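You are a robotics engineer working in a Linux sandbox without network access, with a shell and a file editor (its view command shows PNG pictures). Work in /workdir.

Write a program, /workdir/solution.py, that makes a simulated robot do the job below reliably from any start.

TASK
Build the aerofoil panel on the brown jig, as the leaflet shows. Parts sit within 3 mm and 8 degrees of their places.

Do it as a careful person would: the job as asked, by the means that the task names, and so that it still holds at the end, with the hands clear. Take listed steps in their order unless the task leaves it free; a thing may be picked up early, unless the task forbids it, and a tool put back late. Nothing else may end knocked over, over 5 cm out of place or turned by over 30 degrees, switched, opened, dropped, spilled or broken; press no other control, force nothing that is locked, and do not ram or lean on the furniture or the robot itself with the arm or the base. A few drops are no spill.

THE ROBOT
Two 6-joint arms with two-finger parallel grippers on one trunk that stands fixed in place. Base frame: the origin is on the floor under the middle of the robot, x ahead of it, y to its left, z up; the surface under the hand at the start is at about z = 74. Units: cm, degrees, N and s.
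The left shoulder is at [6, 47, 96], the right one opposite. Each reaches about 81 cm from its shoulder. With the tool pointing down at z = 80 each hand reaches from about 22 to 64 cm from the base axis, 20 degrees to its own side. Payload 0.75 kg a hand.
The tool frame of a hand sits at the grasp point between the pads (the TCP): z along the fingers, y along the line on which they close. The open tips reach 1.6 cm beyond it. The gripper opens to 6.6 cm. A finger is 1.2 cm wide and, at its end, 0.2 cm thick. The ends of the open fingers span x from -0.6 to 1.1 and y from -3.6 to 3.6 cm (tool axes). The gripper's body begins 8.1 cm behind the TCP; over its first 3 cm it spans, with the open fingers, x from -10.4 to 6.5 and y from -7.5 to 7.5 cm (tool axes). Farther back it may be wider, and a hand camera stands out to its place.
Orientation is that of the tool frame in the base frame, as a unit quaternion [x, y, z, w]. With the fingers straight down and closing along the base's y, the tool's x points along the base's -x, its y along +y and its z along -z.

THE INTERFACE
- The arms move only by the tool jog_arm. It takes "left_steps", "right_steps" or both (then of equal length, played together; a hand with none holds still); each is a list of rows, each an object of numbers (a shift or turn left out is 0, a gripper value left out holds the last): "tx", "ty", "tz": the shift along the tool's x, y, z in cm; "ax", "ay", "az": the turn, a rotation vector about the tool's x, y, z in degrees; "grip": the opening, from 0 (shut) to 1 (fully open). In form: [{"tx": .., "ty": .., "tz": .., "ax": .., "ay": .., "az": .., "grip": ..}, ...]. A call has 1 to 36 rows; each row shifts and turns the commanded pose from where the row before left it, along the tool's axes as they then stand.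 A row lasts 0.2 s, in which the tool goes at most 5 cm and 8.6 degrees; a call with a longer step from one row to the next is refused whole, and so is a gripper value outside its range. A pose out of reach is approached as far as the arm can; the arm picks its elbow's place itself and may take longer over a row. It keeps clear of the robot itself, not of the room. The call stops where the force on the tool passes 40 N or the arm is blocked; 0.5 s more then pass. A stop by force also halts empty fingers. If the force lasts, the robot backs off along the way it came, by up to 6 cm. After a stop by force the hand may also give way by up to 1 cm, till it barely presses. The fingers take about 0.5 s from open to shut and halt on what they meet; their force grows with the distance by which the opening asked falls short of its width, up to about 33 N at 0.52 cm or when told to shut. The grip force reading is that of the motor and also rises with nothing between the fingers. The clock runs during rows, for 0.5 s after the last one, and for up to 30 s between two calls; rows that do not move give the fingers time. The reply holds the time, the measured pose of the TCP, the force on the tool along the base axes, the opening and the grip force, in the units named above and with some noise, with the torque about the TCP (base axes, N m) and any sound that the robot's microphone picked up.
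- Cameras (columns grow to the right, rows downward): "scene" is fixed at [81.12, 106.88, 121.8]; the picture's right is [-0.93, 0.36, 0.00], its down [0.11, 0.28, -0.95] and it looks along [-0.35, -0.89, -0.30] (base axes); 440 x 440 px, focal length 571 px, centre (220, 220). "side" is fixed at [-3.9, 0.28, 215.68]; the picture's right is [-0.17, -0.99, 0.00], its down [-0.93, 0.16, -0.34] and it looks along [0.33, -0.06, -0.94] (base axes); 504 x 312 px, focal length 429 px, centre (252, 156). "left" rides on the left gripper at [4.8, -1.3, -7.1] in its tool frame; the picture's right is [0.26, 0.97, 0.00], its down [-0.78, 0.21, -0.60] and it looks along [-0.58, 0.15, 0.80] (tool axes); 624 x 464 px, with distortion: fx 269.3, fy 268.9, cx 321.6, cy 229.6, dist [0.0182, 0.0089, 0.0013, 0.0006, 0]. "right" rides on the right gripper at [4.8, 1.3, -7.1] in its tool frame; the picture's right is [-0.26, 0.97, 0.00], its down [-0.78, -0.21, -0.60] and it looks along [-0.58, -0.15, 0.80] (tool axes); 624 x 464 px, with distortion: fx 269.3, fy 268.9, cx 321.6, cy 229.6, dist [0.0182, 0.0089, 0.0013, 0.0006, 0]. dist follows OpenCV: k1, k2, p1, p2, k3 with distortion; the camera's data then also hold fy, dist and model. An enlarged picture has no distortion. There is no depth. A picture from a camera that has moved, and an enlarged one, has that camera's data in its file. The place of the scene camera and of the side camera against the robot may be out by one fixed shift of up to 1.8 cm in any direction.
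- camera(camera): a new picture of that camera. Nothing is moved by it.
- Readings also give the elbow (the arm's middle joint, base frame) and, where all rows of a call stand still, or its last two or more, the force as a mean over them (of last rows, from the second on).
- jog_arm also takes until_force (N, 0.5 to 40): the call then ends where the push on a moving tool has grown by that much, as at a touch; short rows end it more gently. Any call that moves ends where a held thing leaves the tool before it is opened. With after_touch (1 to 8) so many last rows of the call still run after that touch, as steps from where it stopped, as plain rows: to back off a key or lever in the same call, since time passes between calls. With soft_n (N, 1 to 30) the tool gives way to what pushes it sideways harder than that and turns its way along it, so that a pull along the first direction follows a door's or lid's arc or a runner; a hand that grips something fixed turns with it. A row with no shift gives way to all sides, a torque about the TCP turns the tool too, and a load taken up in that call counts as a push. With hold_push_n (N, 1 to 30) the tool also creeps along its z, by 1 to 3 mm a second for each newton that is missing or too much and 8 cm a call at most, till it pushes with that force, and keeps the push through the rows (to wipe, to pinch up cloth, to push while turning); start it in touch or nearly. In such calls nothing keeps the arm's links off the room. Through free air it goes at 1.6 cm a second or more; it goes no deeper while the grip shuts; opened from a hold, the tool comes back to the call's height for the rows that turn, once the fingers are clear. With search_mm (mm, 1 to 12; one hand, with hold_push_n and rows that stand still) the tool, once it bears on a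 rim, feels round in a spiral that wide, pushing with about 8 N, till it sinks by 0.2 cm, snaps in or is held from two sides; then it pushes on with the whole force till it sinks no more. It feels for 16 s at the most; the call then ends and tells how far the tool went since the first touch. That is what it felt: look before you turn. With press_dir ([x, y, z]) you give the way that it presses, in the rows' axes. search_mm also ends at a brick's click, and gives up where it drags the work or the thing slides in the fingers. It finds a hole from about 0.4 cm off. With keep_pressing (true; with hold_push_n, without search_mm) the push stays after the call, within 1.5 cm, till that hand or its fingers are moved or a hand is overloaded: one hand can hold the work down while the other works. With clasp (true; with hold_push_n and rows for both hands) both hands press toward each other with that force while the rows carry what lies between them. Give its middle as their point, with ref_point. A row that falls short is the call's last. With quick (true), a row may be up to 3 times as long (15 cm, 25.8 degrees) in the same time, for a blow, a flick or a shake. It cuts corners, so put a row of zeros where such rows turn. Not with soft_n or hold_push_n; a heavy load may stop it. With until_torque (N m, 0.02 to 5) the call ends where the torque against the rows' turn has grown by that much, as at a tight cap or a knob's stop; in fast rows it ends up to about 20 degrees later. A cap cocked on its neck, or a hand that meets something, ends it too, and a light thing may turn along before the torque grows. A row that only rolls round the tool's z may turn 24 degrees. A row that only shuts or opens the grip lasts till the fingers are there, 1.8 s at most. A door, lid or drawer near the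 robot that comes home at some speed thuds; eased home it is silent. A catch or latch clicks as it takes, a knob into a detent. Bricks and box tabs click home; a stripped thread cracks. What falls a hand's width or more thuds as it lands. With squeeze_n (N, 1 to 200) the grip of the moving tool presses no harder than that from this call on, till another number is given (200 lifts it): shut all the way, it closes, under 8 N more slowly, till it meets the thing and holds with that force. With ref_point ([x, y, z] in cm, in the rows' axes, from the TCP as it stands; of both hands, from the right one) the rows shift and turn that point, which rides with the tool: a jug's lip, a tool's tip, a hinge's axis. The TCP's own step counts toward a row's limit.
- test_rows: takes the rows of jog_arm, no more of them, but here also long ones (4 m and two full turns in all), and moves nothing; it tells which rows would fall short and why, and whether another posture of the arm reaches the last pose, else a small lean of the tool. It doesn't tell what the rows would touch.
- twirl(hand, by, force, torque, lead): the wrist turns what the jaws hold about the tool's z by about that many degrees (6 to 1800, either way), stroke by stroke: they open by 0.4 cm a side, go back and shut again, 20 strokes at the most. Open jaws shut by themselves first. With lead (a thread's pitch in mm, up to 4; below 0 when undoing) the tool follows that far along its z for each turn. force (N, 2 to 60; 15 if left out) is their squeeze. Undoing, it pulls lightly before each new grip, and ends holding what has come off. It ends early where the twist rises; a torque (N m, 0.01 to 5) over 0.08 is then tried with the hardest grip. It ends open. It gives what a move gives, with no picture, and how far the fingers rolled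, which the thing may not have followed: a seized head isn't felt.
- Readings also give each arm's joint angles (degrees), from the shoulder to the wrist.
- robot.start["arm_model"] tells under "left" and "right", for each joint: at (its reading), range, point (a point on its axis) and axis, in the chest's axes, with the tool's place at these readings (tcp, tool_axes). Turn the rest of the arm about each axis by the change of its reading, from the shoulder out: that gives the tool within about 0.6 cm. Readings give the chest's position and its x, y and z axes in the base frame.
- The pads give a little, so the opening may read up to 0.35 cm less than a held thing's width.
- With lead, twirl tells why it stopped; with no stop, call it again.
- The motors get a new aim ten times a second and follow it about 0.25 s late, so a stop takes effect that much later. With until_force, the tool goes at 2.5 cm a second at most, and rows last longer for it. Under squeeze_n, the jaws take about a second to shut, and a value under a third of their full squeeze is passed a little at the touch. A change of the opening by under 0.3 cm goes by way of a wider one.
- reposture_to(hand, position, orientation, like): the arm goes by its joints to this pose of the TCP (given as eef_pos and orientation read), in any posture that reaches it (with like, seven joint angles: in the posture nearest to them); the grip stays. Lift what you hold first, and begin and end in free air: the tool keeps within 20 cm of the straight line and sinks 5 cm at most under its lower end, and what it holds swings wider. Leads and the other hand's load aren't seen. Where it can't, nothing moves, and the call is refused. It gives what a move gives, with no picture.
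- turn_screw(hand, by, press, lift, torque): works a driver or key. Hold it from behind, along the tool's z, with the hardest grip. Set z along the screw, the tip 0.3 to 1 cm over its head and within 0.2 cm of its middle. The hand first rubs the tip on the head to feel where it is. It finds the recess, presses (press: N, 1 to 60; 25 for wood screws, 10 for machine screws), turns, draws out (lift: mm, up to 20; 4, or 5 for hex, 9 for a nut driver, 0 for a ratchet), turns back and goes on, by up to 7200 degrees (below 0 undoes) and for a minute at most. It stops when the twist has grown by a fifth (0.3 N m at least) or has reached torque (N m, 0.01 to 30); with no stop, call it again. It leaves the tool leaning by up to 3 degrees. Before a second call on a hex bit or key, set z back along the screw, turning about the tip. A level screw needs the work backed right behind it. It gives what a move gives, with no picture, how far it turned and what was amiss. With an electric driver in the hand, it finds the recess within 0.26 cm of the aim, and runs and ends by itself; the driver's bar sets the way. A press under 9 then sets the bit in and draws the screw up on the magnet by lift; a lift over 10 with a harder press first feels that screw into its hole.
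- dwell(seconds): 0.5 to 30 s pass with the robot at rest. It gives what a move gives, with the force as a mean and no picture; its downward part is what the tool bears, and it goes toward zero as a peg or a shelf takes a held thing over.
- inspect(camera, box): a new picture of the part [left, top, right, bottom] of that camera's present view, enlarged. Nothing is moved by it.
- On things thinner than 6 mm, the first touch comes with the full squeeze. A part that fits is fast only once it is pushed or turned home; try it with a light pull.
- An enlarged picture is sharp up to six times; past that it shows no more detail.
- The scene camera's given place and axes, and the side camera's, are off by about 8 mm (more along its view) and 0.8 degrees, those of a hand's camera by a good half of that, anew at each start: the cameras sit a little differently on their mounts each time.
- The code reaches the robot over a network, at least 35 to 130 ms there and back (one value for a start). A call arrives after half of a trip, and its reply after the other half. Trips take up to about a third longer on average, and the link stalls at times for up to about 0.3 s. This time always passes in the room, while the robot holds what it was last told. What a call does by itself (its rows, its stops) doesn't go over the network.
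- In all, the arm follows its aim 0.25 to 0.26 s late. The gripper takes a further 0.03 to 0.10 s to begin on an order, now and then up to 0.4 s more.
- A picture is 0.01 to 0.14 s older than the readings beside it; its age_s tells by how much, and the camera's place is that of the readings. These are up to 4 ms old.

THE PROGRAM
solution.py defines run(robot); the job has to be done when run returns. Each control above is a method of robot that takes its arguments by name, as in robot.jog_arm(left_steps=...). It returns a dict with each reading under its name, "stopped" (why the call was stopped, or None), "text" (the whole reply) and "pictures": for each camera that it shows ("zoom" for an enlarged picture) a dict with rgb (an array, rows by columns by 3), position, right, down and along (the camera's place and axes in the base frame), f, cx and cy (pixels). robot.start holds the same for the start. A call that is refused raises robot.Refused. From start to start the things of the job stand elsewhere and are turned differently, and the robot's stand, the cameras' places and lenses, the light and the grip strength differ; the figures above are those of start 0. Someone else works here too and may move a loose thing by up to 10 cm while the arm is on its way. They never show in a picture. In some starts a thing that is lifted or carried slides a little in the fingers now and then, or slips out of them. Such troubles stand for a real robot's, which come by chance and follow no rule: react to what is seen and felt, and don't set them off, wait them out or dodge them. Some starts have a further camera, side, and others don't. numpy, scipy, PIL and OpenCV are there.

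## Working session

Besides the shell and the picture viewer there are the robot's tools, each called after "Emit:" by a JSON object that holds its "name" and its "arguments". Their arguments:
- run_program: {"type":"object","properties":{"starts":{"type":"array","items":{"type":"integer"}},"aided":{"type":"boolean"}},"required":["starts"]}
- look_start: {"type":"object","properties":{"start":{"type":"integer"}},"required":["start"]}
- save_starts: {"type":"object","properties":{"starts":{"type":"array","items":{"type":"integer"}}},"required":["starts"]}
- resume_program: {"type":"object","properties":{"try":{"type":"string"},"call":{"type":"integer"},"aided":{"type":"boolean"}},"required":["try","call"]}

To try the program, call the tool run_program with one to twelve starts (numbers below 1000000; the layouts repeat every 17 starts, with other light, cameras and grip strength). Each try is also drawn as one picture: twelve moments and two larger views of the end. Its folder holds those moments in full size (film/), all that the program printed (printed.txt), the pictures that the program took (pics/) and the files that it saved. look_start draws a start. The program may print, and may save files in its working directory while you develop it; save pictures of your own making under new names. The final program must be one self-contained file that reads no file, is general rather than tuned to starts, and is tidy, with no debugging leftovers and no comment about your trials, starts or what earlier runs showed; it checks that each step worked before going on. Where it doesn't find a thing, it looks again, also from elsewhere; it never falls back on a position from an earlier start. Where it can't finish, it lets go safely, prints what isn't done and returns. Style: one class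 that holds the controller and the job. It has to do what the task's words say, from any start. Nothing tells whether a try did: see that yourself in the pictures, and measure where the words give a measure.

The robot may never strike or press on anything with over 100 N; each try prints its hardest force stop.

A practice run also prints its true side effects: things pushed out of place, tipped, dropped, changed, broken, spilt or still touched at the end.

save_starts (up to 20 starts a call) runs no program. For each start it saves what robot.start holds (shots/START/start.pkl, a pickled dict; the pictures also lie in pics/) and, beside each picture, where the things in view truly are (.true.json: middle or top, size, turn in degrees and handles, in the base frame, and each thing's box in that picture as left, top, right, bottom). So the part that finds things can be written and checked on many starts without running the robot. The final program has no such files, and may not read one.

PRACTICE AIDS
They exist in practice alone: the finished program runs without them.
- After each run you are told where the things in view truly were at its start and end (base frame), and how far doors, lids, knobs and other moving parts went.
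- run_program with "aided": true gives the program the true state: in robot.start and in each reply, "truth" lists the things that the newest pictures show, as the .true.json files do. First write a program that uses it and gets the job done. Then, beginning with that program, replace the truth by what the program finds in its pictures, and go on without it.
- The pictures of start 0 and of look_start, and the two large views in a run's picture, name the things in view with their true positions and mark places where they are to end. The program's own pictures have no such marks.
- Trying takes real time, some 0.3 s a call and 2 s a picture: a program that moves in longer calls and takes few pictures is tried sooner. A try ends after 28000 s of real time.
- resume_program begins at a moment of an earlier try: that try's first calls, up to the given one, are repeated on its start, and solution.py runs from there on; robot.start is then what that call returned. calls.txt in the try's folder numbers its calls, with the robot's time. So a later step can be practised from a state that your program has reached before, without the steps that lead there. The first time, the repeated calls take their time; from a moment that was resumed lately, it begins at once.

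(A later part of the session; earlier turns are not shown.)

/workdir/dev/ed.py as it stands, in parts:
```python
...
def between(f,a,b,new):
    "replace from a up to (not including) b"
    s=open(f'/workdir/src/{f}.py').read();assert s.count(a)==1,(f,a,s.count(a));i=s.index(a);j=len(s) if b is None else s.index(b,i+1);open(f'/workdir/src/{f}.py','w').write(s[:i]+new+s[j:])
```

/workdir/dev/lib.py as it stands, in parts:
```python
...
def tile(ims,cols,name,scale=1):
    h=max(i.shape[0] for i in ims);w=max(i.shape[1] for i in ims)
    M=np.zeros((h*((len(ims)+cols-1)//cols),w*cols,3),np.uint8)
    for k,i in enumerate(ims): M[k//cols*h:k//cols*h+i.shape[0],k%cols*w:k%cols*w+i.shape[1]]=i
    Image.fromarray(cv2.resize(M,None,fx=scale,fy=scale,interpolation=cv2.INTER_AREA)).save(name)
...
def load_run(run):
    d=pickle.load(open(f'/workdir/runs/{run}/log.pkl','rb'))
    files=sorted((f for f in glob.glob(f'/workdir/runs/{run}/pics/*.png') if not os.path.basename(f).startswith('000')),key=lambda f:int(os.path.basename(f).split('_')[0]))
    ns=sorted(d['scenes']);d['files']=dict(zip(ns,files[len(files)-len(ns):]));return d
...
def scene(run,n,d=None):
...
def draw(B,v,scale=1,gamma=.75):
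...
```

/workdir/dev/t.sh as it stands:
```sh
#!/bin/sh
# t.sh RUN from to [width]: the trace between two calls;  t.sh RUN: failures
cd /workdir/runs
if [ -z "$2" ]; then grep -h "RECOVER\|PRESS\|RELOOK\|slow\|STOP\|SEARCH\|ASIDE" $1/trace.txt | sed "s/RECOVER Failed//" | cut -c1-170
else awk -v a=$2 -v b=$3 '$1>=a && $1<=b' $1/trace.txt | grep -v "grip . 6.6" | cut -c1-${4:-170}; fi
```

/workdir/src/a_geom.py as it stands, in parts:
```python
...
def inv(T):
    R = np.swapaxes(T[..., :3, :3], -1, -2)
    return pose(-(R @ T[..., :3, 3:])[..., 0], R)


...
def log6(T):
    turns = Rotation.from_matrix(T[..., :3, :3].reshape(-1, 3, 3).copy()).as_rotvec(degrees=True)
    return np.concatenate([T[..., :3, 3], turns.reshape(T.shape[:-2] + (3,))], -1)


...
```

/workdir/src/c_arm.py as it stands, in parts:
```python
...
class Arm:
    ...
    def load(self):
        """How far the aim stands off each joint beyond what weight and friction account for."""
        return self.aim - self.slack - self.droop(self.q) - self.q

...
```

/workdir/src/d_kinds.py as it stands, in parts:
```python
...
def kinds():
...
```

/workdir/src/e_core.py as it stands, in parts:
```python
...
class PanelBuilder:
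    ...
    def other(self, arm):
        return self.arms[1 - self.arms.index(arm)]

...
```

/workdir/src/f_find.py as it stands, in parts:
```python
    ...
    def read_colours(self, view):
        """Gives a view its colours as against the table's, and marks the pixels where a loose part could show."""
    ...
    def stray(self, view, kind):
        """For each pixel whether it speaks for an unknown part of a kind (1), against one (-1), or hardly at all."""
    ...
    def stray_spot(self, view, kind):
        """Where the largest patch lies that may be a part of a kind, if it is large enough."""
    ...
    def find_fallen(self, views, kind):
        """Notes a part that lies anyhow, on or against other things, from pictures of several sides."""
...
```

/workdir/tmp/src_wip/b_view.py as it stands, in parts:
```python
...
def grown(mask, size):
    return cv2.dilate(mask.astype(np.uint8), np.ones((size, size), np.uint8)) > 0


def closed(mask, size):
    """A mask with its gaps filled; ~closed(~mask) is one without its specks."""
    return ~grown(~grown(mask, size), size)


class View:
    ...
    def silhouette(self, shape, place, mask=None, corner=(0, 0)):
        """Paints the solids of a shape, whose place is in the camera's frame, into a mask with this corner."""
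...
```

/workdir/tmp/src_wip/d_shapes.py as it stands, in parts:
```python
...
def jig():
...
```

```bash
cd /workdir; cat src/x1.py; cat src/y_debug.py; cat dev/lib.py; cat dev/fin.py
```

```text
import base64, zlib


def f2(v, n=2):
    return '[' + ' '.join(f'{x:.{n}f}'.replace('0.', '.', 1) if abs(x) < 1 else f'{x:.{n}f}' for x in np.ravel(v)) + ']'


class Exp(PanelBuilder):
    """Logs everything into trace.txt, and scenes into log.pkl."""
    def __init__(self, robot):
        if STATE:
            fake = dict(f=1, cx=1, cy=1, right=[1, 0, 0], down=[0, 1, 0], along=[0, 0, 1], position=[0, 0, 0], rgb=np.zeros((9, 9, 3)))
            robot.start = dict(robot.start, pictures=dict(left=fake, right=fake))
        super().__init__(robot)
        self.scenes, self.trace, self.depth, self.log = {}, open('trace.txt', 'w'), 0, []
        self.snaps, self.out, self.inject, self.step, self.matches = {}, '', None, None, []
        self.chance = np.random.default_rng(int(abs(self.left.q).sum() * 100))
        self.drops = [int(self.chance.choice(g)) for g in DROPS]
    def say(self, *a):
        print(f'{self.robot.n:4d}', ' ' * self.depth, *a, file=self.trace, flush=True)
    def rel(self, T):
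        v = log6(inv(self.jig.place) @ T); return f2(v[:3]) + f2(v[3:], 1)
    def drive(self, arm, aims, rest=0, width=None, **o):
        q0, a0 = arm.q.copy(), arm.aim.copy()
        if arm.held and not self.other(arm).held and width is None and self.step in self.drops and apart(arm.forward(q0), arm.forward(aims[-1]))[0] > 4.5 and self.chance.random() < .55: self.inject = arm.span
        try:
            super().drive(arm, aims, rest, width, **o)
        except Failed:
            self.say('STOP', [s for s in self.robot.last['text'].split('\n') if 'reach' in s or 'stop' in s or 'heard' in s]); raise
        finally:
            self.log.append(dict(n=self.robot.n, arm=arm.name, q0=q0, a0=a0, q=arm.q.copy(), aim=arm.aim.copy(), slack=arm.slack.copy(), rest=rest, rows=len(aims), held=arm.held is not None, adrift=arm.adrift, force=self.robot.last[arm.name + "_force"], width=arm.width, tool=arm.tool(), strain=-arm.strain()[2], text=self.robot.last['text']))
        if width is not None and not len(aims): self.say('grip', arm.name[0], width, '->', arm.width, self.robot.last[arm.name + '_gripper_force'])
    def look(self, arm):
        view = super().look(arm); view.n = self.robot.n; self.keep(view); return view
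    def keep(self, view):
        self.scenes[view.n] = dict(camera=view.camera, arm=view.arm.name, mount=view.arm.mount, width=view.arm.width, jig=self.jig.place, ref=len(self.reference.edges),
                                   hold=view.arm.hold if view.arm.held else None, bodies=[(a.width, a.body.place) for a in self.arms],
                                   things=[(t.kind.name, t.place, t.seat is not None, self.holder(t) is not None) for t in self.things if t.kind],
                                   fixtures={k: getattr(self, k).place for k in ('leaflet', 'rack', 'stand')})
    def calibrate(self, view, start=None):
        fit, c0 = view.fit, view.camera
        def spy(*a): self.fitted = fit(*a); return self.fitted
        view.fit = spy; ok = super().calibrate(view, start); view.fit = fit; self.keep(view); f = self.fitted; d = log6(inv(c0) @ view.camera)
        if not ok or (self.rack.place is not None and (f.share < .6 or abs(d[:3]).max() > .12)): self.say('cal', view.arm.name[0], ok, f'{f.share:.2f}', f.count, f2(d))
        return ok
    def match(self, *a):
        r = super().match(*a); self.matches.append(r); return r
    def track(self, views, thing, frame, *sigmas):
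        view, b, self.matches = views[0], thing.place, []
        ok = super().track(views, thing, frame, *sigmas)
        q, s, p = next((m for m in self.matches if m[2] is thing.place), max(self.matches, key=lambda m: m[0] + m[1])); d = log6(inv(frame) @ p @ inv(b) @ frame)
        for v in views: self.keep(v)
        self.say('track', view.arm.name[0], 'ok' if ok else 'FAILED', f2([s, q]), f2(d[:3]) + f2(d[3:], 1), '@', self.rel(thing.place)); return ok
    def call(self, name, **a):
        rows = a.get('left_steps') or a.get('right_steps')
        if self.inject and rows and len(rows) >= 5:
            i = self.chance.integers(len(rows) - 4); rows[i]['grip'] = min(1., (self.inject + 1.3) / 6.6); rows[i + 3]['grip'] = 0.
            self.drops.remove(self.step); self.say('DROP row', i, 'of', len(rows)); self.out += f' D{self.step}@{self.robot.n}'
        self.inject = None
        return super().call(name, **a)
    def rub(self, arm, size):
        T = arm.tool(); super().rub(arm, size); self.say('rub', size, f2(arm.tool()[:3, 3] - T[:3, 3]))
    def note(self, thing):
        super().note(thing)
        if thing in self.things: self.say('note', thing.kind.name, f'{thing.merit:.2f}', self.rel(thing.place), thing in self.things)
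    def find_again(self, view, thing):
        b = thing.place
        try: super().find_again(view, thing)
        finally: self.keep(view); self.say('again', f'{thing.merit:.2f}', f2(log6(inv(b) @ thing.place)))
    def steady(self, arm, goal, *a, **k):
        n = self.robot.n; super().steady(arm, goal, *a, **k); T = arm.tool()
        self.say('steady', self.robot.n - n, f2(T[:3, 3] - goal[:3, 3]), f2(log6(T @ inv(goal))[3:], 1))
    def lower(self, arm, goal, *a, **k):
        n = len(self.log); super().lower(arm, goal, *a, **k)
        self.say('lower', ' '.join(f2(l['tool'][:3, 3] - goal[:3, 3])[:-1] + f" s{l['strain']:.1f}]" for l in self.log[n:]))
    def misfit(self, thing, place):
        m = super().misfit(thing, place)
        if 0 < m[0] < 9: self.say('misfit', f2(m))
        return m
    def press(self, thing, place):
        self.say('PRESS', thing.kind.name); self.out += ' P'; super().press(thing, place)
    def shove(self, spot, way, d):
        self.say('SHOVE', f2(way), f2(d)); self.out += 'S'; super().shove(spot, way, d)
    def look_at_seat(self, thing):
        self.say('RELOOK', thing.kind.name); self.out += ' L'; return super().look_at_seat(thing)
    def route(self, arm, goal, width):
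        t = time.process_time()
        try: r = super().route(arm, goal, width); return r
        finally:
            if time.process_time() - t > 1: self.say('slow route', f'{time.process_time() - t:.1f}')
    def recover(self):
        e = sys.exc_info()[1]; self.say('RECOVER', repr(e))
        if not isinstance(e, Failed): self.out += ' EXC'; self.say(traceback.format_exc())
        super().recover()
    def get_bearings(self):
        if STATE: self.restore(pickle.loads(zlib.decompress(base64.b64decode(STATE))))
        else: super().get_bearings()
    def survey(self):
        if not STATE: super().survey(); self.out += f' s:{self.robot.n}'
    def search(self, kind, count=1):
        if len(self.loose(kind)) < count: self.say('SEARCH', kind.name, count)
        super().search(kind, count)
    def examine(self, spot, kind):
        self.say('EXAMINE', kind.name, f2(carry(inv(self.jig.place), spot), 1)); self.out += ' E'; super().examine(spot, kind)
    def check_panel(self):
        self.snaps[20] = self.snapshot(); self.say('=== 20 check'); super().check_panel()
    def fill(self, seat):
        k = self.steps.index(seat)
        if self.filled(seat) or (ONLY and k not in ONLY): return
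        self.step = k; self.snaps.setdefault(k, self.snapshot()); n = self.robot.n; self.say(f'=== {k} {seat.name} {seat.place[1, 3]:.1f}')
        try: super().fill(seat)
        finally:
            if self.robot.n - n > 60 or self.failures: self.out += f' {k}:{self.robot.n - n}' + '!' * self.failures
    def snapshot(self):
        arms = [{k: getattr(a, k) for k in 'errors trim slack sag parked adrift aim mount q width'.split()} for a in self.arms]
        return dict(arms=arms, cov=self.covariance, fix={k: getattr(self, k).place for k in ('jig', 'room', 'leaflet', 'rack', 'stand')}, hints=[(k.name, p) for k, p in self.hints],
                    things=[(t.kind.name, t.place, t.merit, None if t.seat is None else self.steps.index(t.seat)) for t in self.things if t.kind], n=self.robot.n)
    def restore(self, s):
        for a, d in zip(self.arms, s['arms']):
            a.__dict__.update(d)
        self.covariance, self.hints, self.robot.n = s['cov'], [(self.kinds[k], p) for k, p in s.get('hints', [])], s['n']
        for k, T in s['fix'].items(): getattr(self, k).place = T
        for name, T, merit, k in s['things']:
            t = Thing(self.kinds[name].shape, T, self.kinds[name]); t.merit, t.seat = merit, None if k is None else self.steps[k]; self.things.append(t)
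            if t.seat and 'rib' in name: self.reference = Shape().add(self.reference, np.eye(4)).add(t.shape, t.seat.place)
        self.move_hands()


def traced(name):
    def f(self, *a):
        arm = a[0]; g = a[-1]
        extra = f"tip{f2(carry(g[0], (.24, 0, 1.62)), 1)} z{f2(g[0][:3, 2], 1)} cam{f2(g[0][:3, 0], 1)}" if isinstance(g, tuple) else ''
        self.say(name.upper(), arm.name, extra); self.depth += 1
        try: return getattr(PanelBuilder, name)(self, *a)
        finally: self.depth -= 1
    f.__name__ = name
    setattr(Exp, name, f)


for _n in ('pick', 'hand_over', 'put_down', 'insert', 'set_aside'): traced(_n)


def run(robot):
    import io, contextlib
    B = Exp(Recorder(robot)); t0 = time.process_time(); text = io.StringIO()
    try:
        with contextlib.redirect_stdout(text): B.build()
    except Exception:
        traceback.print_exc(limit=-3, file=sys.stdout)
    print('jig', f2(B.jig.place[:2, 3], 1), B.out, f'cpu {time.process_time() - t0:.0f}', text.getvalue().strip().split('\n')[-1][:70])
    pickle.dump(dict(log=B.log, scenes=B.scenes, snaps=B.snaps), open('log.pkl', 'wb'))


import pickle, time, os, sys, traceback
from PIL import Image
np.set_printoptions(precision=2, suppress=True, linewidth=200)


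def overlay(view, items, screens=None, scale=1):
    im = cv2.resize(np.clip(view.rgb, 0, 255).astype(np.uint8), None, fx=scale, fy=scale, interpolation=cv2.INTER_CUBIC)
    for k, (shape, place) in enumerate(items):
        scr = np.concatenate([view.fingers] + [carry(T, s.triangles) for s, T in items if T is not place]) if screens is None else screens
        P, _ = view.edges(shape, place, scr, 2.5 / scale)
        for u in (view.pixel(carry(place, P)) + .5) * scale - .5:
            im[int(round(u[1])), int(round(u[0]))] = [(0, 255, 0), (255, 0, 255), (0, 255, 255), (255, 255, 0)][k % 4]
    return im


class Recorder:
    def __init__(self, robot):
        self.robot, self.start, self.n, self.pictures = robot, robot.start, 0, []
    def __getattr__(self, name):
        if name.startswith('__') or name == 'robot':
        f = getattr(self.robot, name)
        if not callable(f) or isinstance(f, type):
            return f
        def g(**k):
            self.n += 1
            self.last = f(**k)
            return self.last
        return g
import pickle,time,sys
exec(''.join(open(f'/workdir/src/{n}.py').read() for n in('a_geom','b_view','c_arm','d_shapes','d_kinds','e_core','f_find','g_plan','h_move','i_job','y_debug')))
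def load_shots(run):
    out={}
    for k,s in pickle.load(open(f'/workdir/runs/{run}/log.pkl','rb'))[1].items():
        v=View(s['pic']);v.camera,v.fingers,v.zoom,v.info=s['camera'],s['fingers'],s['zoom'],s;out[k]=v;v.free=v.valid.copy()
        for t in v.pixel(v.fingers): cv2.fillConvexPoly(v.free,np.clip(t,-3000,3000).astype(np.int32),0)
    return out
def ortho(v,T,u,w,ppc=90,name=None,items=()):
    "plane x-z of the frame T (in room)"
    U,W=np.meshgrid(np.arange(*u,1/ppc),np.arange(w[1],w[0],-1/ppc))
    P=carry(T,np.stack([U,0*U,W],-1))
    im=np.clip(v.sample(v.rgb,v.project(P)),0,255)
    im=(255*(im/255)**.7).astype(np.uint8).copy()
    for a in range(int(np.ceil(u[0])),int(u[1])+1):
        x=int(round((a-u[0])*ppc));im[::4,min(x,im.shape[1]-1)]=(255,0,0);cv2.putText(im,str(a),(x+2,12),0,.45,(255,0,0))
    for a in range(int(np.ceil(w[0])),int(w[1])+1):
        y=int(round((w[1]-a)*ppc));im[min(y,im.shape[0]-1),::4]=(255,0,0);cv2.putText(im,str(a),(2,y-2),0,.45,(255,0,0))
    for poly in items:
        for a,b in zip(poly,np.roll(poly,-1,0)):
            for t in np.linspace(0,1,int(np.linalg.norm(np.subtract(a,b))*ppc/4)+2):
                p=np.array(a)*(1-t)+np.array(b)*t
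                x,y=int(round((p[0]-u[0])*ppc)),int(round((w[1]-p[1])*ppc))
                if 0<=x<im.shape[1] and 0<=y<im.shape[0]: im[y,x]=(0,255,0)
    if name: Image.fromarray(im).save(name)
    return im
def tile(ims,cols,name,scale=1):
    h=max(i.shape[0] for i in ims);w=max(i.shape[1] for i in ims)
    M=np.zeros((h*((len(ims)+cols-1)//cols),w*cols,3),np.uint8)
    for k,i in enumerate(ims): M[k//cols*h:k//cols*h+i.shape[0],k%cols*w:k%cols*w+i.shape[1]]=i
    Image.fromarray(cv2.resize(M,None,fx=scale,fy=scale,interpolation=cv2.INTER_AREA)).save(name)
def bundle(make,par,free,views,places,reaches=(6,4,3,2,2),sig=(.15,.25),extra=None,part=(1,1,.01,.01,.01,5),world=None):
    """places: of the shape in each camera (start); world: the shape's place in the room (common prior)"""
    par=dict(par);places=list(places);nv=len(views)
    for reach in reaches:
        S=make(par);others=[make({**par,f:par[f]+1e-4}) for f in free];obs=[]
        for v,T in zip(views,places):
            scr=v.fingers if extra is None else np.concatenate([v.fingers,carry(inv(v.camera),extra)])
            P,N=v.edges(S,T,scr,2)
            a,b=S.edges[:,0],S.edges[:,1];d=b-a
            t=np.clip(((P[:,None]-a)*d).sum(2)/np.maximum((d*d).sum(1),1e-9),0,1);i=np.linalg.norm(a+t[...,None]*d-P[:,None],axis=2).argmin(1);t=t[np.arange(len(P)),i][:,None]
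            D=np.array([(o.edges[i,0]*(1-t)+o.edges[i,1]*t-P)/1e-4 for o in others]).reshape(len(free),len(P),3)
            C=carry(T,P);z=v.zoom**.7;o,s=v.steps_across(v.pixel(C),N,reach*z)
            g=np.c_[N,-(N*C[:,:2]).sum(1)/C[:,2]]*(v.f/C[:,2:])@T[:3,:3]
            obs.append((o/z,np.clip((s-.03)/.08,0,1),np.c_[g,np.radians(np.cross(P,g)),np.einsum('knd,nd->nk',D,g)]/z))
        x=np.zeros(6*nv+6+len(free))
        for it in range(12):
            w0=max(.5,reach*1.0*.75**it);H=np.eye(len(x))*1.;b=np.zeros(len(x));st=[]
            ii=np.arange(6*nv,6*nv+6);H[ii,ii]+=1/np.array(part)**2
            for k,(o,s,A) in enumerate(obs):
                ii=np.r_[6*k:6*k+6,6*nv+6:len(x)]
                r=o-(A@x[ii])[:,None];w=s*np.exp(-(r/w0)**2);j=w.argmax(1);a=np.arange(len(j));r=r[a,j];w=w[a,j]
                H[np.ix_(ii,ii)]+=A.T@(A*w[:,None])*2;b[ii]+=A.T@(w*r)*2;st.append((len(r),(w>.2).mean(),np.sqrt((w*r*r).sum()/max(w.sum(),1e-9))))
                e=log6(inv(places[k])@inv(views[k].camera)@world);W=np.linalg.inv(doubt(*sig));ii=np.r_[6*k:6*k+6,6*nv:6*nv+6];A=np.c_[np.eye(6),-np.eye(6)]
                H[np.ix_(ii,ii)]+=A.T@W@A;b[ii]+=A.T@W@(e-A@x[ii])
            x+=np.linalg.solve(H,b)
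        places=[T@exp6(x[6*k:6*k+6]) for k,T in enumerate(places)];world=world@exp6(x[6*nv:6*nv+6])
        for i,f in enumerate(free): par[f]+=x[6*nv+6+i]
    sd=np.sqrt(np.diag(np.linalg.inv(H)))[6*nv+6:]
    print(' '.join(f'{k}={par[k]:.3f}'+(f'({s:.2f})' if s>.012 else '') for k,s in zip(free,sd)))
    print(' '.join(f'[{n} {a:.2f} {r:.2f}]' for n,a,r in st), log6(world))
    print(np.array([log6(inv(world)@v.camera@T) for v,T in zip(views,places)]))
    return par,places,world
def search(v,S,world,r=.8,dyaw=20):
    best=None
    for yaw in np.arange(-dyaw,dyaw+1,5):
        T=inv(v.camera)@world@spin('z',yaw);a=np.arange(-r,r+.01,.08);Ts=T@shift(*grid(a,a))
        s=v.scores(*v.edges(S,T,v.fingers,6),Ts,2*v.zoom**.7)
        if best is None or s.max()>best[0]: best=s.max(),Ts[s.argmax()]
    return best[1]

import json,glob
class Stub: pass
def builder(st,J=None):
    r=Stub();r.start=pickle.load(open(f'/workdir/shots/{st%17}/start.pkl','rb'));B=PanelBuilder(r)
    if J is not None: B.jig.place=J;B.furnish()
    return B
def truth(st):
    T={}
    for f in glob.glob(f'/workdir/shots/{st%17}/pics/*.true.json'):
        for t in json.load(open(f))['things']: T[tuple(t['centre'])]=t
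    return list(T.values())
def load_run(run):
    d=pickle.load(open(f'/workdir/runs/{run}/log.pkl','rb'))
    files=sorted((f for f in glob.glob(f'/workdir/runs/{run}/pics/*.png') if not os.path.basename(f).startswith('000')),key=lambda f:int(os.path.basename(f).split('_')[0]))
    ns=sorted(d['scenes']);d['files']=dict(zip(ns,files[len(files)-len(ns):]));return d
_B={}
def scene(run,n,d=None):
    "builder with the world as at picture n, and the view"
    d=d or load_run(run);s=d['scenes'][n];f=d['files'][n]
    pic=json.load(open(f[:-3]+'json'));pic['rgb']=np.array(Image.open(f).convert('RGB'))
    st=int(run.split('start')[1].split('_')[0]);B=_B.get(st) or builder(st);_B[st]=B
    B.things=B.things[:8];B.jig.place=s['jig'];B.reference=B.jig.shape
    if s['jig'] is not None: B.furnish()
    for k,T in s['fixtures'].items(): getattr(B,k).place=T
    for a,(w,T) in zip(B.arms,s['bodies']): a.body.shape,a.body.place,a.width,a.held=gripper(opened(w,0)),T,w,None
    arm=getattr(B,s['arm']);arm.mount=s['mount']
    for name,T,seated,held in s['things']:
        t=Thing(B.kinds[name].shape,T,B.kinds[name]);t.seat=True if seated else None;B.things.append(t)
        if seated and 'rib' in name: B.reference=Shape().add(B.reference,np.eye(4)).add(t.shape,inv(B.jig.place)@T)
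        if held:
            a=arm if s['hold'] is not None else B.other(arm);a.held=t;a.hold=inv(a.body.place)@T
    v=View(pic);v.camera,v.arm=s['camera'],arm;v.fingers=carry(inv(arm.mount),arm.body.shape.triangles);v.free=v.valid.copy()
    for t in v.pixel(v.fingers): cv2.fillConvexPoly(v.free,np.clip(t,-3000,3000).astype(np.int32),0)
    return B,v
def draw(B,v,scale=1,gamma=.75):
    im=(255*(np.clip(v.rgb,0,255)/255)**gamma).astype(np.uint8);im=cv2.resize(im,None,fx=scale,fy=scale,interpolation=cv2.INTER_CUBIC)
    for t in B.things:
        if t.place is None or not len(t.shape.edges): continue
        T=inv(v.camera)@t.place;P,_,_=v.edges(t.shape,T,B.screens(v,t),3.5/scale)
        c=(255,0,255) if B.holder(t) else (0,255,255) if t.kind and t.seat is None else (0,255,0)
        for u in (v.pixel(carry(T,P))+.5)*scale-.5: im[int(round(u[1])),int(round(u[0]))]=c
    return im
"fin.py RUN : montage of the last pictures that show the whole panel (right hand, check view)"
import glob,json,sys,os,numpy as np,cv2
from PIL import Image
ims=[]
for d in sorted(glob.glob(f'/workdir/runs/{sys.argv[1]}_start*'),key=lambda d:int(d.split('start')[1])):
    st=int(d.split('start')[1]);T=[]
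    for f in glob.glob(f'/workdir/shots/{st%17}/pics/*.true.json'): T+=[t for t in json.load(open(f))['things'] if 'rib' in t['name']]
    xj=T[0]['centre'][0]+1.5;yj=max(t['centre'][1] for t in T)-42.1
    fs=sorted(glob.glob(d+'/pics/*_right.png')+glob.glob(d+'/pics/*_left.png'),key=lambda f:int(os.path.basename(f).split('_')[0]))
    row=[]
    for side,yy in (('right',-8),('left',8)):
        for f in fs[::-1]:
            if side not in f: continue
            c=json.load(open(f[:-3]+'json'));p=np.array(c['position'])
            if p[2]<92: continue
            X,Y=np.meshgrid(np.arange(5,-10.5,-1/22),np.arange(19,-3.5,-1/22) if yy>0 else np.arange(3.5,-19,-1/22),indexing='ij')
            P=np.stack([X+xj,Y+yj,0*X+77.8],-1)-p;z=P@c['along'];u=c['f']*(P@c['right'])/z+c['cx'];v=c['f']*(P@c['down'])/z+c['cy']
            if ((u>0)&(u<624)&(v>0)&(v<464)).mean()<.8: continue
            im=cv2.remap(np.array(Image.open(f).convert('RGB')),u.astype('f'),v.astype('f'),cv2.INTER_CUBIC)
            im=(255*(im/255)**.75).astype(np.uint8);cv2.putText(im,f'{st} {os.path.basename(f)[:-4]}',(4,16),0,.55,(255,255,0),2);row.insert(0,im);break
    ims.append(np.hstack(row+[np.zeros_like(row[0])]*(2-len(row))))
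while len(ims)%2: ims.append(0*ims[0])
M=np.vstack([np.hstack(ims[k:k+2]) for k in range(0,len(ims),2)]);Image.fromarray(cv2.resize(M,None,fx=.8,fy=.8,interpolation=cv2.INTER_AREA)).save('/workdir/tmp/m.png')
```

```bash
cd /workdir/runs; ls | wc -l; ls | cut -d_ -f1 | sort -u | tr '\n' ' '; echo; for d in */; do d=${d%/}; if [ -f $d/trace.txt ]; then awk -v d=$d '/===/{step=$3" "$4} /DROP/{drop=$1} /RECOVER.*(left the tool|no longer in the fingers)/{ if (drop=="" || $1-drop>12) print d, $1, step, substr($0,index($0,"Failed"),90)}' $d/trace.txt; else grep -H "left the tool\|no longer" $d/printed.txt 2>/dev/null | cut -c1-150; fi; done; du -sh /workdir/runs; df -h /workdir | tail -1
```

```text
122
002 003 004 005 006 007 008 009 010 011 012 013 014 015 016 017 018 019 020 021 022 023 024 025 026 027 028 029 030 031 032 033 037 038 
021_start0 402 5 plywood Failed('the right arm was stopped: stopped in row 11 (left hand): the held thing left the 
038_start113 647 13 foam Failed('the right arm did not finish a move: stopped in row 4 (right hand): the held thing
038_start118 67 0 spruce Failed('the right arm did not finish a move: stopped in row 6 (right hand): the held thing
8.0G	/workdir/runs
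/dev/vda        252G  9.8G   72G  12% /
```

```bash
cd /workdir/runs; for d in 033*; do echo "$d: $(tr '\n' '|' < $d/printed.txt | cut -c1-300)"; done; echo; grep -h "RECOVER" 037*/trace.txt | sed 's/^ *[0-9]* *//' | cut -c1-100 | sort | uniq -c | sort -rn
```

```text
033_start200: The panel is built.|
033_start201: The panel is built.|
033_start202: a foam block is not where it was|The panel is built.|
033_start203: The panel is built.|
033_start204: The panel is built.|
033_start205: The panel is built.|
033_start206: the fingers did not close on a part|The panel is built.|
033_start207: The panel is built.|
033_start208: The panel is built.|
033_start209: the left arm has no view of a place|Not done: spruce spar (part 1), end rib (part 2), plywood rib (part 3), plywood rib (part 4), plywood rib (part 5), plywood rib (part 6), plywood rib (part 7), plywood rib (part 8), end rib (part 9), foam block (part 10), foam block (part 11), foam block (part 12)
033_start210: The panel is built.|
033_start211: The panel is built.|

     10 RECOVER Failed('no foam block was found')
      5 RECOVER Failed('a foam block is not where it was')
      3 RECOVER Failed('the fingers did not close on a part')
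      2 RECOVER Failed('there is no way to bring a spruce spar to its place')
```

```bash
cd /workdir; grep -v "steady\|grip" runs/038_start116/trace.txt | tail -60 | cut -c1-150; echo; grep -n "DROP" runs/038_start110/trace.txt runs/038_start114/trace.txt; grep -v "steady\|grip" runs/038_start110/trace.txt | tail -32 | cut -c1-150; cat src/x3.py
```

```text
 682   misfit [.08 -.04]
 682  === 16 servo 0.0
 682  PICK right tip[-.0 .0 1.9] z[.0 .5 -.9] cam[-.0 .9 .5]
 684   again 2.34 [-.14 -.10 .03 .05 -.10 .68]
 691   track r ok [.89 .81] [.08 .00 -.09][-.6 .5 .2] @ [-15.67 -39.87 3.60][-.1 -2.2 -62.5]
 691  INSERT right 
 694   track r ok [.88 .80] [.03 -.01 .02][.1 .8 -.1] @ [-.07 -.19 2.73][.4 .9 .4]
 696   track r ok [.88 .81] [.05 -.01 -.01][.1 .5 -.2] @ [.00 -.00 2.31][-.2 -.1 -.0]
 707   lower [.01 .04 2.39 s0.1] [-.11 -.00 1.89 s0.0] [.03 -.06 1.43 s-0.0] [.17 .04 1.21 s0.1] [.03 -.03 .90 s0.2] [-.08 -.01 .18 s-0.1] [.02 .14 .1
 708   track r ok [.85 .76] [.02 -.01 .01][.1 -.2 -.2] @ [-.14 .06 -.03][-.4 -.3 .1]
 708   misfit [.09 -.02]
 713   misfit [.04 -.02]
 713   track r ok [.84 .76] [-.04 .10 -.13][.3 .6 .1] @ [-.24 .10 -.13][.3 .6 .1]
 713   misfit [.10 -.12]
 713  === 17 spruce spar 0.0
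 713  PICK right tip[.0 .0 -.3] z[.0 .0 -1.0] cam[-.0 1.0 .0]
 715   track r ok [.99 .91] [.05 -.02 -.14][-.1 -.6 -.1] @ [-14.01 -.10 -.16][40.8 .7 -175.2]
 715   again 1.80 [.05 -.02 -.14 -.06 -.57 -.05]
 722   track r ok [.86 .83] [-.01 -.02 -.11][-.1 -.4 .1] @ [-13.96 -.14 5.13][-40.3 -1.8 174.7]
 722  INSERT right 
 722   DROP row 2 of 9
 723  RECOVER Failed('a spruce spar is no longer in the fingers')
 723  SEARCH spruce spar 1
 725  note spruce spar 1.90 [-10.60 -.06 -1.26][-1.3 -1.2 -1.7] True
 725  misfit [7.83 -3.06]
 725  RECOVER Failed('there is no way to bring a spruce spar to its place')
 725  SEARCH spruce spar 1
 727  note spruce spar 1.88 [-10.69 -.12 -1.41][-.7 1.8 -2.0] True
 727  misfit [7.98 -3.40]
 727  RECOVER Failed('there is no way to bring a spruce spar to its place')
 727  misfit [7.98 -3.40]
 727  RECOVER Failed('there is no way to bring a spruce spar to its place')
 727  SEARCH spruce spar 1
 729  note spruce spar 1.82 [-10.70 -.42 -1.42][1.0 3.3 -1.6] True
 729  misfit [7.93 -3.33]
 729  RECOVER Failed('there is no way to bring a spruce spar to its place')
 729  misfit [7.93 -3.33]
 729  RECOVER Failed('there is no way to bring a spruce spar to its place')
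 729  SEARCH spruce spar 1
 731  note spruce spar 1.89 [-10.72 -.40 -1.44][1.1 3.6 -1.5] True
 731  misfit [7.88 -3.32]
 731  RECOVER Failed('there is no way to bring a spruce spar to its place')
 731  misfit [7.88 -3.32]
 731  RECOVER Failed('there is no way to bring a spruce spar to its place')
 731  SEARCH spruce spar 1
 733  note spruce spar 1.88 [-10.69 -.38 -1.44][.9 3.2 -1.6] True
 733  misfit [7.89 -3.38]
 733  RECOVER Failed('there is no way to bring a spruce spar to its place')
 733  misfit [7.89 -3.38]
 733  RECOVER Failed('there is no way to bring a spruce spar to its place')
 733  SEARCH spruce spar 1
 735  note spruce spar 1.80 [-10.71 -.43 -1.39][1.3 3.1 -1.6] True
 735  misfit [7.92 -3.22]
 735  RECOVER Failed('there is no way to bring a spruce spar to its place')
 735  misfit [7.92 -3.22]
 735  RECOVER Failed('there is no way to bring a spruce spar to its place')
 735  SEARCH spruce spar 1
 737  note spruce spar 1.88 [-10.70 -.34 -1.39][.4 3.3 -1.6] True
 737  misfit [7.91 -3.47]
 737  RECOVER Failed('there is no way to bring a spruce spar to its place')

runs/038_start110/trace.txt:378: 584   DROP row 11 of 36
runs/038_start114/trace.txt:247: 409   DROP row 4 of 10
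runs/038_start114/trace.txt:397: 629   DROP row 27 of 36
 575  PICK right tip[1.1 .0 1.9] z[-.5 .0 -.9] cam[-.9 .0 .5]
 577   again 2.07 [.08 -.04 .10 -.03 .06 -.15]
 584   track r ok [.96 .93] [-.07 .00 -.05][-.2 -.1 .0] @ [20.56 -30.22 3.06][.1 -.4 170.4]
 584  PUT_DOWN right 
 584   DROP row 11 of 36
 586  RECOVER Failed('a foam block is no longer in the fingers')
 586  SEARCH foam block 1
 592  note foam block 1.98 [18.02 -15.13 -1.80][-.0 -.1 122.3] True
 592  RECOVER Failed('there is no way to bring a foam block to its place')
 592  SEARCH foam block 1
 594  note foam block 1.95 [18.07 -15.05 -1.73][-.6 -.2 122.2] True
 594  RECOVER Failed('there is no way to bring a foam block to its place')
 594  RECOVER Failed('there is no way to bring a foam block to its place')
 594  SEARCH foam block 1
 596  note foam block 1.90 [18.06 -15.03 -1.75][-.7 -.3 122.3] True
 596  RECOVER Failed('there is no way to bring a foam block to its place')
 596  RECOVER Failed('there is no way to bring a foam block to its place')
 596  SEARCH foam block 1
 598  note foam block 1.96 [18.06 -15.02 -1.77][-.7 -.3 122.3] True
 598  RECOVER Failed('there is no way to bring a foam block to its place')
 598  RECOVER Failed('there is no way to bring a foam block to its place')
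 598  SEARCH foam block 1
 600  note foam block 1.94 [18.09 -15.03 -1.75][-.7 -.2 122.2] True
 600  RECOVER Failed('there is no way to bring a foam block to its place')
 600  RECOVER Failed('there is no way to bring a foam block to its place')
 600  SEARCH foam block 1
 602  note foam block 1.93 [18.05 -15.02 -1.74][-.6 -.3 122.3] True
 602  RECOVER Failed('there is no way to bring a foam block to its place')
 602  RECOVER Failed('there is no way to bring a foam block to its place')
 602  SEARCH foam block 1
 604  note foam block 1.94 [18.09 -15.05 -1.75][-.9 -.3 122.2] True
 604  RECOVER Failed('there is no way to bring a foam block to its place')


def run(robot):
    import re
    B = PanelBuilder(robot); a = B.left
    def rows(Ts):
        Ts = np.array([a.forward(a.aim)] + list(Ts))
        return [dict(zip(("tx", "ty", "tz", "ax", "ay", "az"), map(float, s))) for s in log6(inv(Ts[:-1]) @ Ts[1:])]
    def probe(*Ts):
        t = robot.test_rows(left_steps=rows(Ts))['text']
        m = re.findall(r"row (\d+): ([^;]*); short by ([\d.]+)", t)
        return ' '.join(f"r{r}:{w[-12:]}:{s}" for r, w, s in m) or t[:60]
    print(robot.test_rows(left_steps=rows([shift(12, 15, 108) @ pointing(), shift(12, 15, 60) @ pointing()]))['text'][:700])
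    for y in (15,):
        for x in (0, 10, 14, 16, 18, 20, 22, 24, 26, 28):
            print('down', x, y, probe(shift(x, y, 108) @ pointing(), shift(x, y, 60) @ pointing()))
    for z in (70, 76, 80, 84, 88, 92, 96):
        print('back', z, probe(shift(45, 10, 100) @ pointing(0, 80), shift(45, 10, z) @ pointing(0, 80), shift(15, 10, z) @ pointing(0, 80)))
    B.park(B.right)
    B.travel(a, shift(40, 15, 100) @ pointing(20, 20))
    print(a.aim - a.q)
    for k in range(2):
        T = a.forward(a.aim); q = np.insert(a.aim * a.signs, 2, 0); q0 = a.q.copy()
        r = B.call('reposture_to', hand='left', position=T[:3, 3].tolist(), orientation=Rotation.from_matrix(T[:3, :3]).as_quat().tolist(), like=q.tolist())
        print(a.aim - a.q, a.q - q0, r['time'], [s for s in r['text'].split('\n') if not s.startswith(('left_', 'right_', 'chest'))])
    B.travel(a, shift(45, 25, 95) @ pointing(-20, 0)); print(a.aim - a.q, a.sag)
    B.travel(a, shift(40, 15, 100) @ pointing(20, 20)); print(a.aim - a.q, a.sag)
```

```bash
cd /workdir; dev/t.sh 038_start114 629 900 140 | grep -v "steady\|grip" | head -70; cat dev/v.py
```

```text
 629   track r ok [.99 .95] [.08 .01 -.30][.1 -.2 .1] @ [9.70 -27.54 2.88][.5 -.5 176.6]
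 629  INSERT right 
 629   DROP row 27 of 36
 631  RECOVER Failed('a foam block is no longer in the fingers')
 631  SEARCH foam block 1
 634  note foam block 1.70 [2.74 8.63 -.02][.1 -.0 -36.8] True
 634  RECOVER Failed('there is no way to bring a foam block to its place')
 634  SEARCH foam block 1
 636  EXAMINE foam block [2.9 8.9 .2]
 642  track l FAILED [.30 .21] [-.12 .32 -.10][14.5 .2 5.6] @ [2.10 7.48 1.34][105.4 89.3 96.3]
 642  track l FAILED [.24 .17] [.11 .12 -.09][-11.5 5.2 -5.3] @ [2.07 7.49 1.37][104.1 89.0 96.6]
 642  track l FAILED [.31 .22] [-.13 .29 -.06][16.5 .3 4.9] @ [2.07 7.50 1.35][105.6 87.2 95.8]
 642  track l FAILED [.35 .26] [-.01 .07 .11][2.2 -5.0 -2.1] @ [3.40 8.34 .24][34.7 -10.1 -108.2]
 642  track l FAILED [.26 .22] [-.07 .11 .02][4.5 2.5 2.9] @ [4.14 8.42 .65][69.3 -38.3 -96.4]
 680  EXAMINE foam block [4.0 4.1 .2]
 687  track r FAILED [.35 .30] [-.17 -.00 .01][1.9 -.2 -9.3] @ [3.40 7.84 .03][-50.2 51.3 146.1]
 687  track r FAILED [.29 .23] [-.28 .02 -.03][-5.7 -1.2 -3.0] @ [3.33 8.50 -.78][-30.9 24.4 142.8]
 687  track r FAILED [.37 .23] [.04 -.29 -.06][-8.3 1.2 3.5] @ [2.80 9.45 1.40][45.0 144.1 -21.9]
 687  track r FAILED [.30 .19] [-.21 .08 .04][-12.8 2.6 -6.0] @ [3.20 8.52 -.85][-27.7 25.2 143.3]
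 687  track r FAILED [.37 .25] [-.01 -.24 -.03][-9.1 4.5 1.6] @ [2.67 9.46 1.46][47.0 140.6 -23.5]
 689  note foam block 1.69 [2.13 9.14 -.14][.1 .0 -35.9] True
 689  RECOVER Failed('there is no way to bring a foam block to its place')
 689  RECOVER Failed('there is no way to bring a foam block to its place')
 689  SEARCH foam block 1
 692  EXAMINE foam block [3.2 8.1 .2]
 698  track l FAILED [.21 .17] [-.11 .07 -.05][-6.4 -1.3 -4.3] @ [4.19 8.49 .23][61.0 -52.7 -95.1]
 698  track l FAILED [.24 .19] [-.09 .02 -.02][-7.4 -5.6 .3] @ [4.10 8.24 .39][59.9 -58.6 -98.9]
 698  track l FAILED [.28 .21] [-.05 .06 .03][-7.7 -5.2 .3] @ [4.07 8.28 .49][60.4 -58.0 -98.9]
 698  track l FAILED [.25 .20] [-.12 -.14 -.18][-2.3 6.5 .4] @ [1.74 8.46 1.72][-63.8 109.4 -53.3]
 698  track l FAILED [.28 .21] [-.10 -.14 -.18][-1.1 6.5 -.4] @ [1.73 8.50 1.76][-62.9 110.0 -53.6]
 827  RECOVER Failed('no foam block was found')
 827  SEARCH foam block 1
 830  EXAMINE foam block [2.9 8.9 .2]
 836  track l FAILED [.23 .19] [-.07 -.11 -.13][.1 7.0 2.4] @ [2.13 8.88 1.17][-57.1 105.2 -58.6]
 836  track l FAILED [.20 .16] [-.17 -.09 -.00][3.5 4.9 1.5] @ [1.98 8.69 1.36][-57.4 103.9 -49.2]
 836  track l FAILED [.30 .16] [-.16 -.29 .19][6.0 .6 -.1] @ [1.97 8.75 1.27][-54.5 102.2 -53.1]
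 836  track l FAILED [.38 .27] [.04 .25 .28][-8.0 3.6 -2.9] @ [2.68 7.71 .23][-7.7 15.4 63.5]
 836  track l FAILED [.28 .24] [.18 .08 .21][.9 2.0 .1] @ [2.73 7.58 .21][-11.3 17.9 59.3]
"v.py RUN n.. [s=scale] [c=l,t,r,b] [raw=1] [cols=3]"
from lib import *
run=sys.argv[1];o=dict(a.split('=') for a in sys.argv[2:] if '=' in a);d=load_run(run);sc=float(o.get('s',1));ims=[]
for n in [int(a) for a in sys.argv[2:] if '=' not in a]:
    n=min(d['scenes'],key=lambda k:abs(k-n-.1));B,v=scene(run,n,d)
    if 'raw' in o: B.things=[]
    im=draw(B,v,sc);l,t,r,b=(np.array(eval(o.get('c','0,0,624,400')))*sc).astype(int);im=im[t:b,l:r].copy();cv2.putText(im,str(n),(4,16),0,.6,(255,255,0),2);ims.append(im)
tile(ims,min(len(ims),int(o.get('cols',3))),'/workdir/tmp/m.png')
```

```bash
cd /workdir/dev; python v.py 038_start114 634 636 638 640 642 687 cols=3
```

```text
(no output)
```

View /workdir/tmp/m.png

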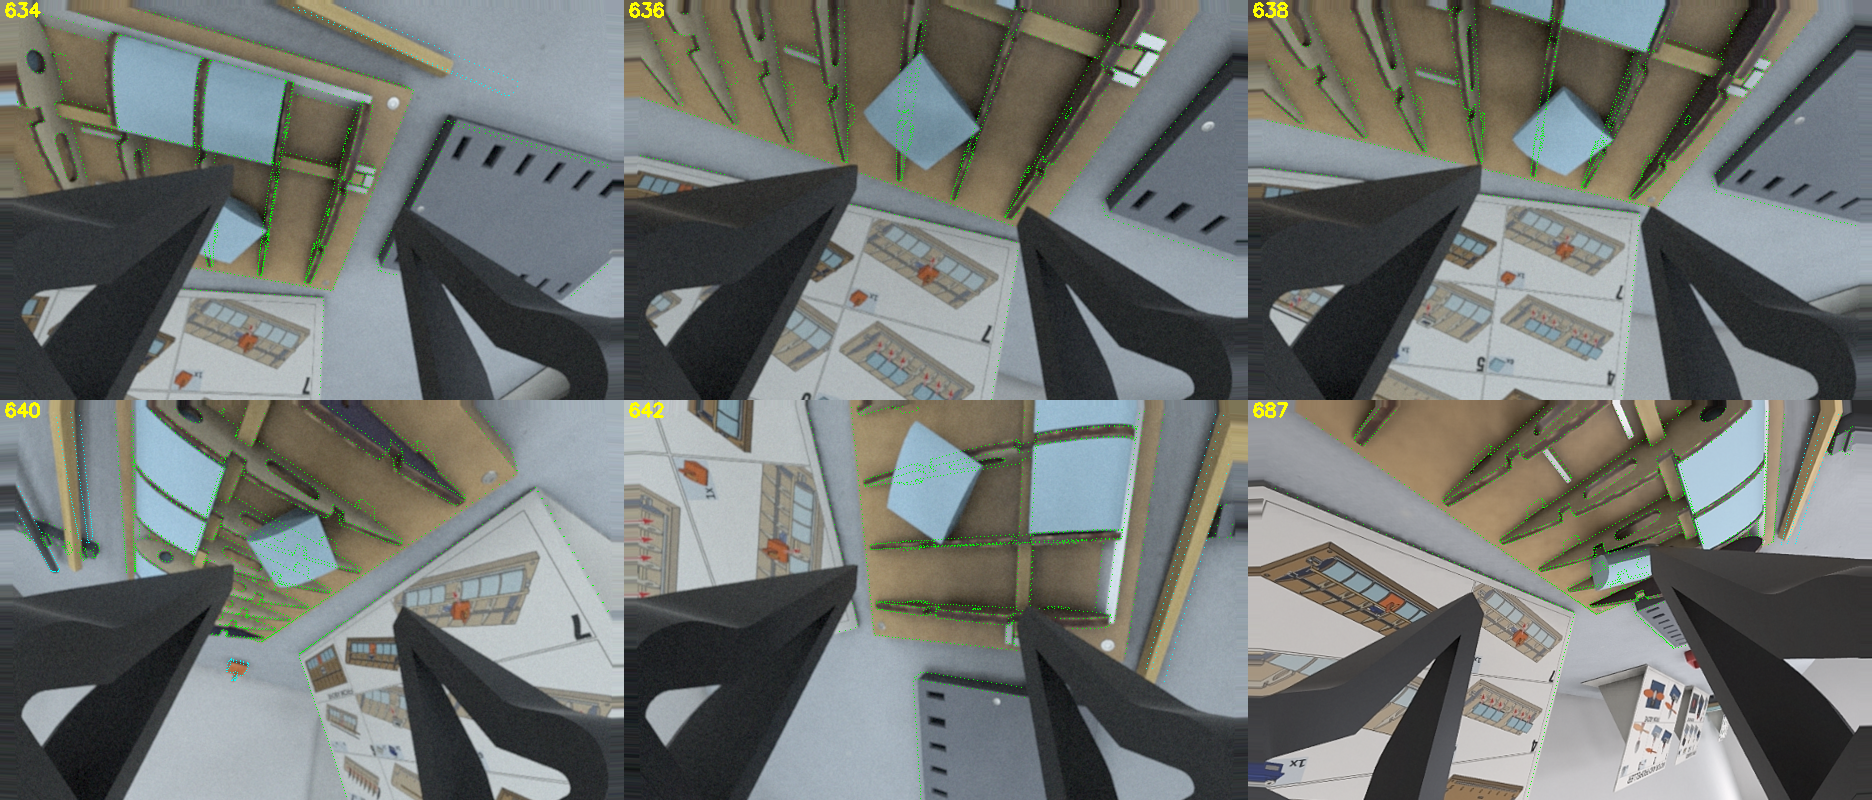

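```bash
cd /workdir/dev; cat ed.py; cp -r ../src ../tmp/src_038; cat > e1.py <<'E'
from ed import *
between('f_find','    def stray(self, view, kind):','    def stray_spot(','''    def stray(self, view, kind):
        """For each pixel whether it speaks for an unknown part of a kind (1), against one (-1), or hardly at all."""
        covered, misleading = np.zeros((2, view.height, view.width), np.uint8)
        for thing in self.things:
            if thing.kind or thing in (self.leaflet, self.other(view.arm).body):
                distinct = thing.kind and thing.kind.slender and not kind.slender
                view.silhouette(thing.shape, inv(view.camera) @ thing.place, covered if distinct else misleading)
        warm, _, bright = view.colours
        bare = grown(view.board, 5) & (abs(warm - 0.55) < 0.25) & (bright < 0.12)
        mask = kind.colour(*view.colours) & view.bench & ~grown(misleading, 5) & ~(bare & kind.long)
        known = view.bench & ~grown(covered | misleading, 5)
        return np.where(closed(~closed(~mask, 3), 3), 1, np.where(known, -1, -0.1)).astype(np.float32)

''')
E
python e1.py; cat > f1.py <<'E'
from lib import *
run=sys.argv[1];name=sys.argv[2];ns=[int(a) for a in sys.argv[3:]];d=load_run(run)
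vs=[]
for n in ns:
    B,v=scene(run,n,d);B.read_colours(v);vs.append(v)
k=B.kinds[name];t0=time.time()
T=B.track
def tr(views,thing,*a):
    r=T(views,thing,*a);print('track',round(r,2),log6(inv(B.jig.place)@thing.place));return r
B.track=tr
n0=len(B.things);B.find_fallen(vs,k);print(len(B.things)-n0,time.time()-t0,B.things[-1].merit,log6(inv(B.jig.place)@B.things[-1].place))
tile([draw(B,v)[:400] for v in vs]+[np.repeat(((B.stray(v,k)+1)*127).astype(np.uint8)[:400,:,None],3,2) for v in vs],3,'/workdir/tmp/m.png',.7)
E
python f1.py 038_start114 "foam block" 638 640 642; grep -n "^ 68[0-9]" ../runs/038_start114/trace.txt | head -3; python - <<'E'
import pickle
d=pickle.load(open('/workdir/runs/038_start114/log.pkl','rb'));print([n for n in sorted(d['scenes']) if 630<n<700])
E
```

```text
def sub(f,a,b,n=1):
    s=open(f'/workdir/src/{f}.py').read();assert s.count(a)>=1,(f,a);assert n==0 or s.count(a)==1,('many',f,a);open(f'/workdir/src/{f}.py','w').write(s.replace(a,b))
def between(f,a,b,new):
    "replace from a up to (not including) b"
    s=open(f'/workdir/src/{f}.py').read();assert s.count(a)==1,(f,a,s.count(a));i=s.index(a);j=len(s) if b is None else s.index(b,i+1);open(f'/workdir/src/{f}.py','w').write(s[:i]+new+s[j:])
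track 1.11 [  1.62   7.62   1.75 -27.27  23.18  50.46]
track 1.13 [  1.62   7.63   1.75 -27.22  23.12  50.47]
track 0.0 [  2.     7.49   1.23 -28.46  22.69  50.64]
track 0.0 [  2.17   8.57   3.28 140.2   73.17 -12.98]
track 0.0 [  2.15   8.65   3.26 139.1   71.   -15.03]
1 4.279627323150635 1.6640175005576294 [  1.62   7.63   1.75 -27.22  23.12  50.47]
409: 680  EXAMINE foam block [4.0 4.1 .2]
410: 687  track r FAILED [.35 .30] [-.17 -.00 .01][1.9 -.2 -9.3] @ [3.40 7.84 .03][-50.2 51.3 146.1]
411: 687  track r FAILED [.29 .23] [-.28 .02 -.03][-5.7 -1.2 -3.0] @ [3.33 8.50 -.78][-30.9 24.4 142.8]
[634, 636, 638, 640, 642, 644, 646, 648, 650, 652, 654, 656, 658, 660, 662, 665, 668, 670, 673, 676, 678, 680, 683, 685, 687, 689, 692, 694, 696, 698]
```

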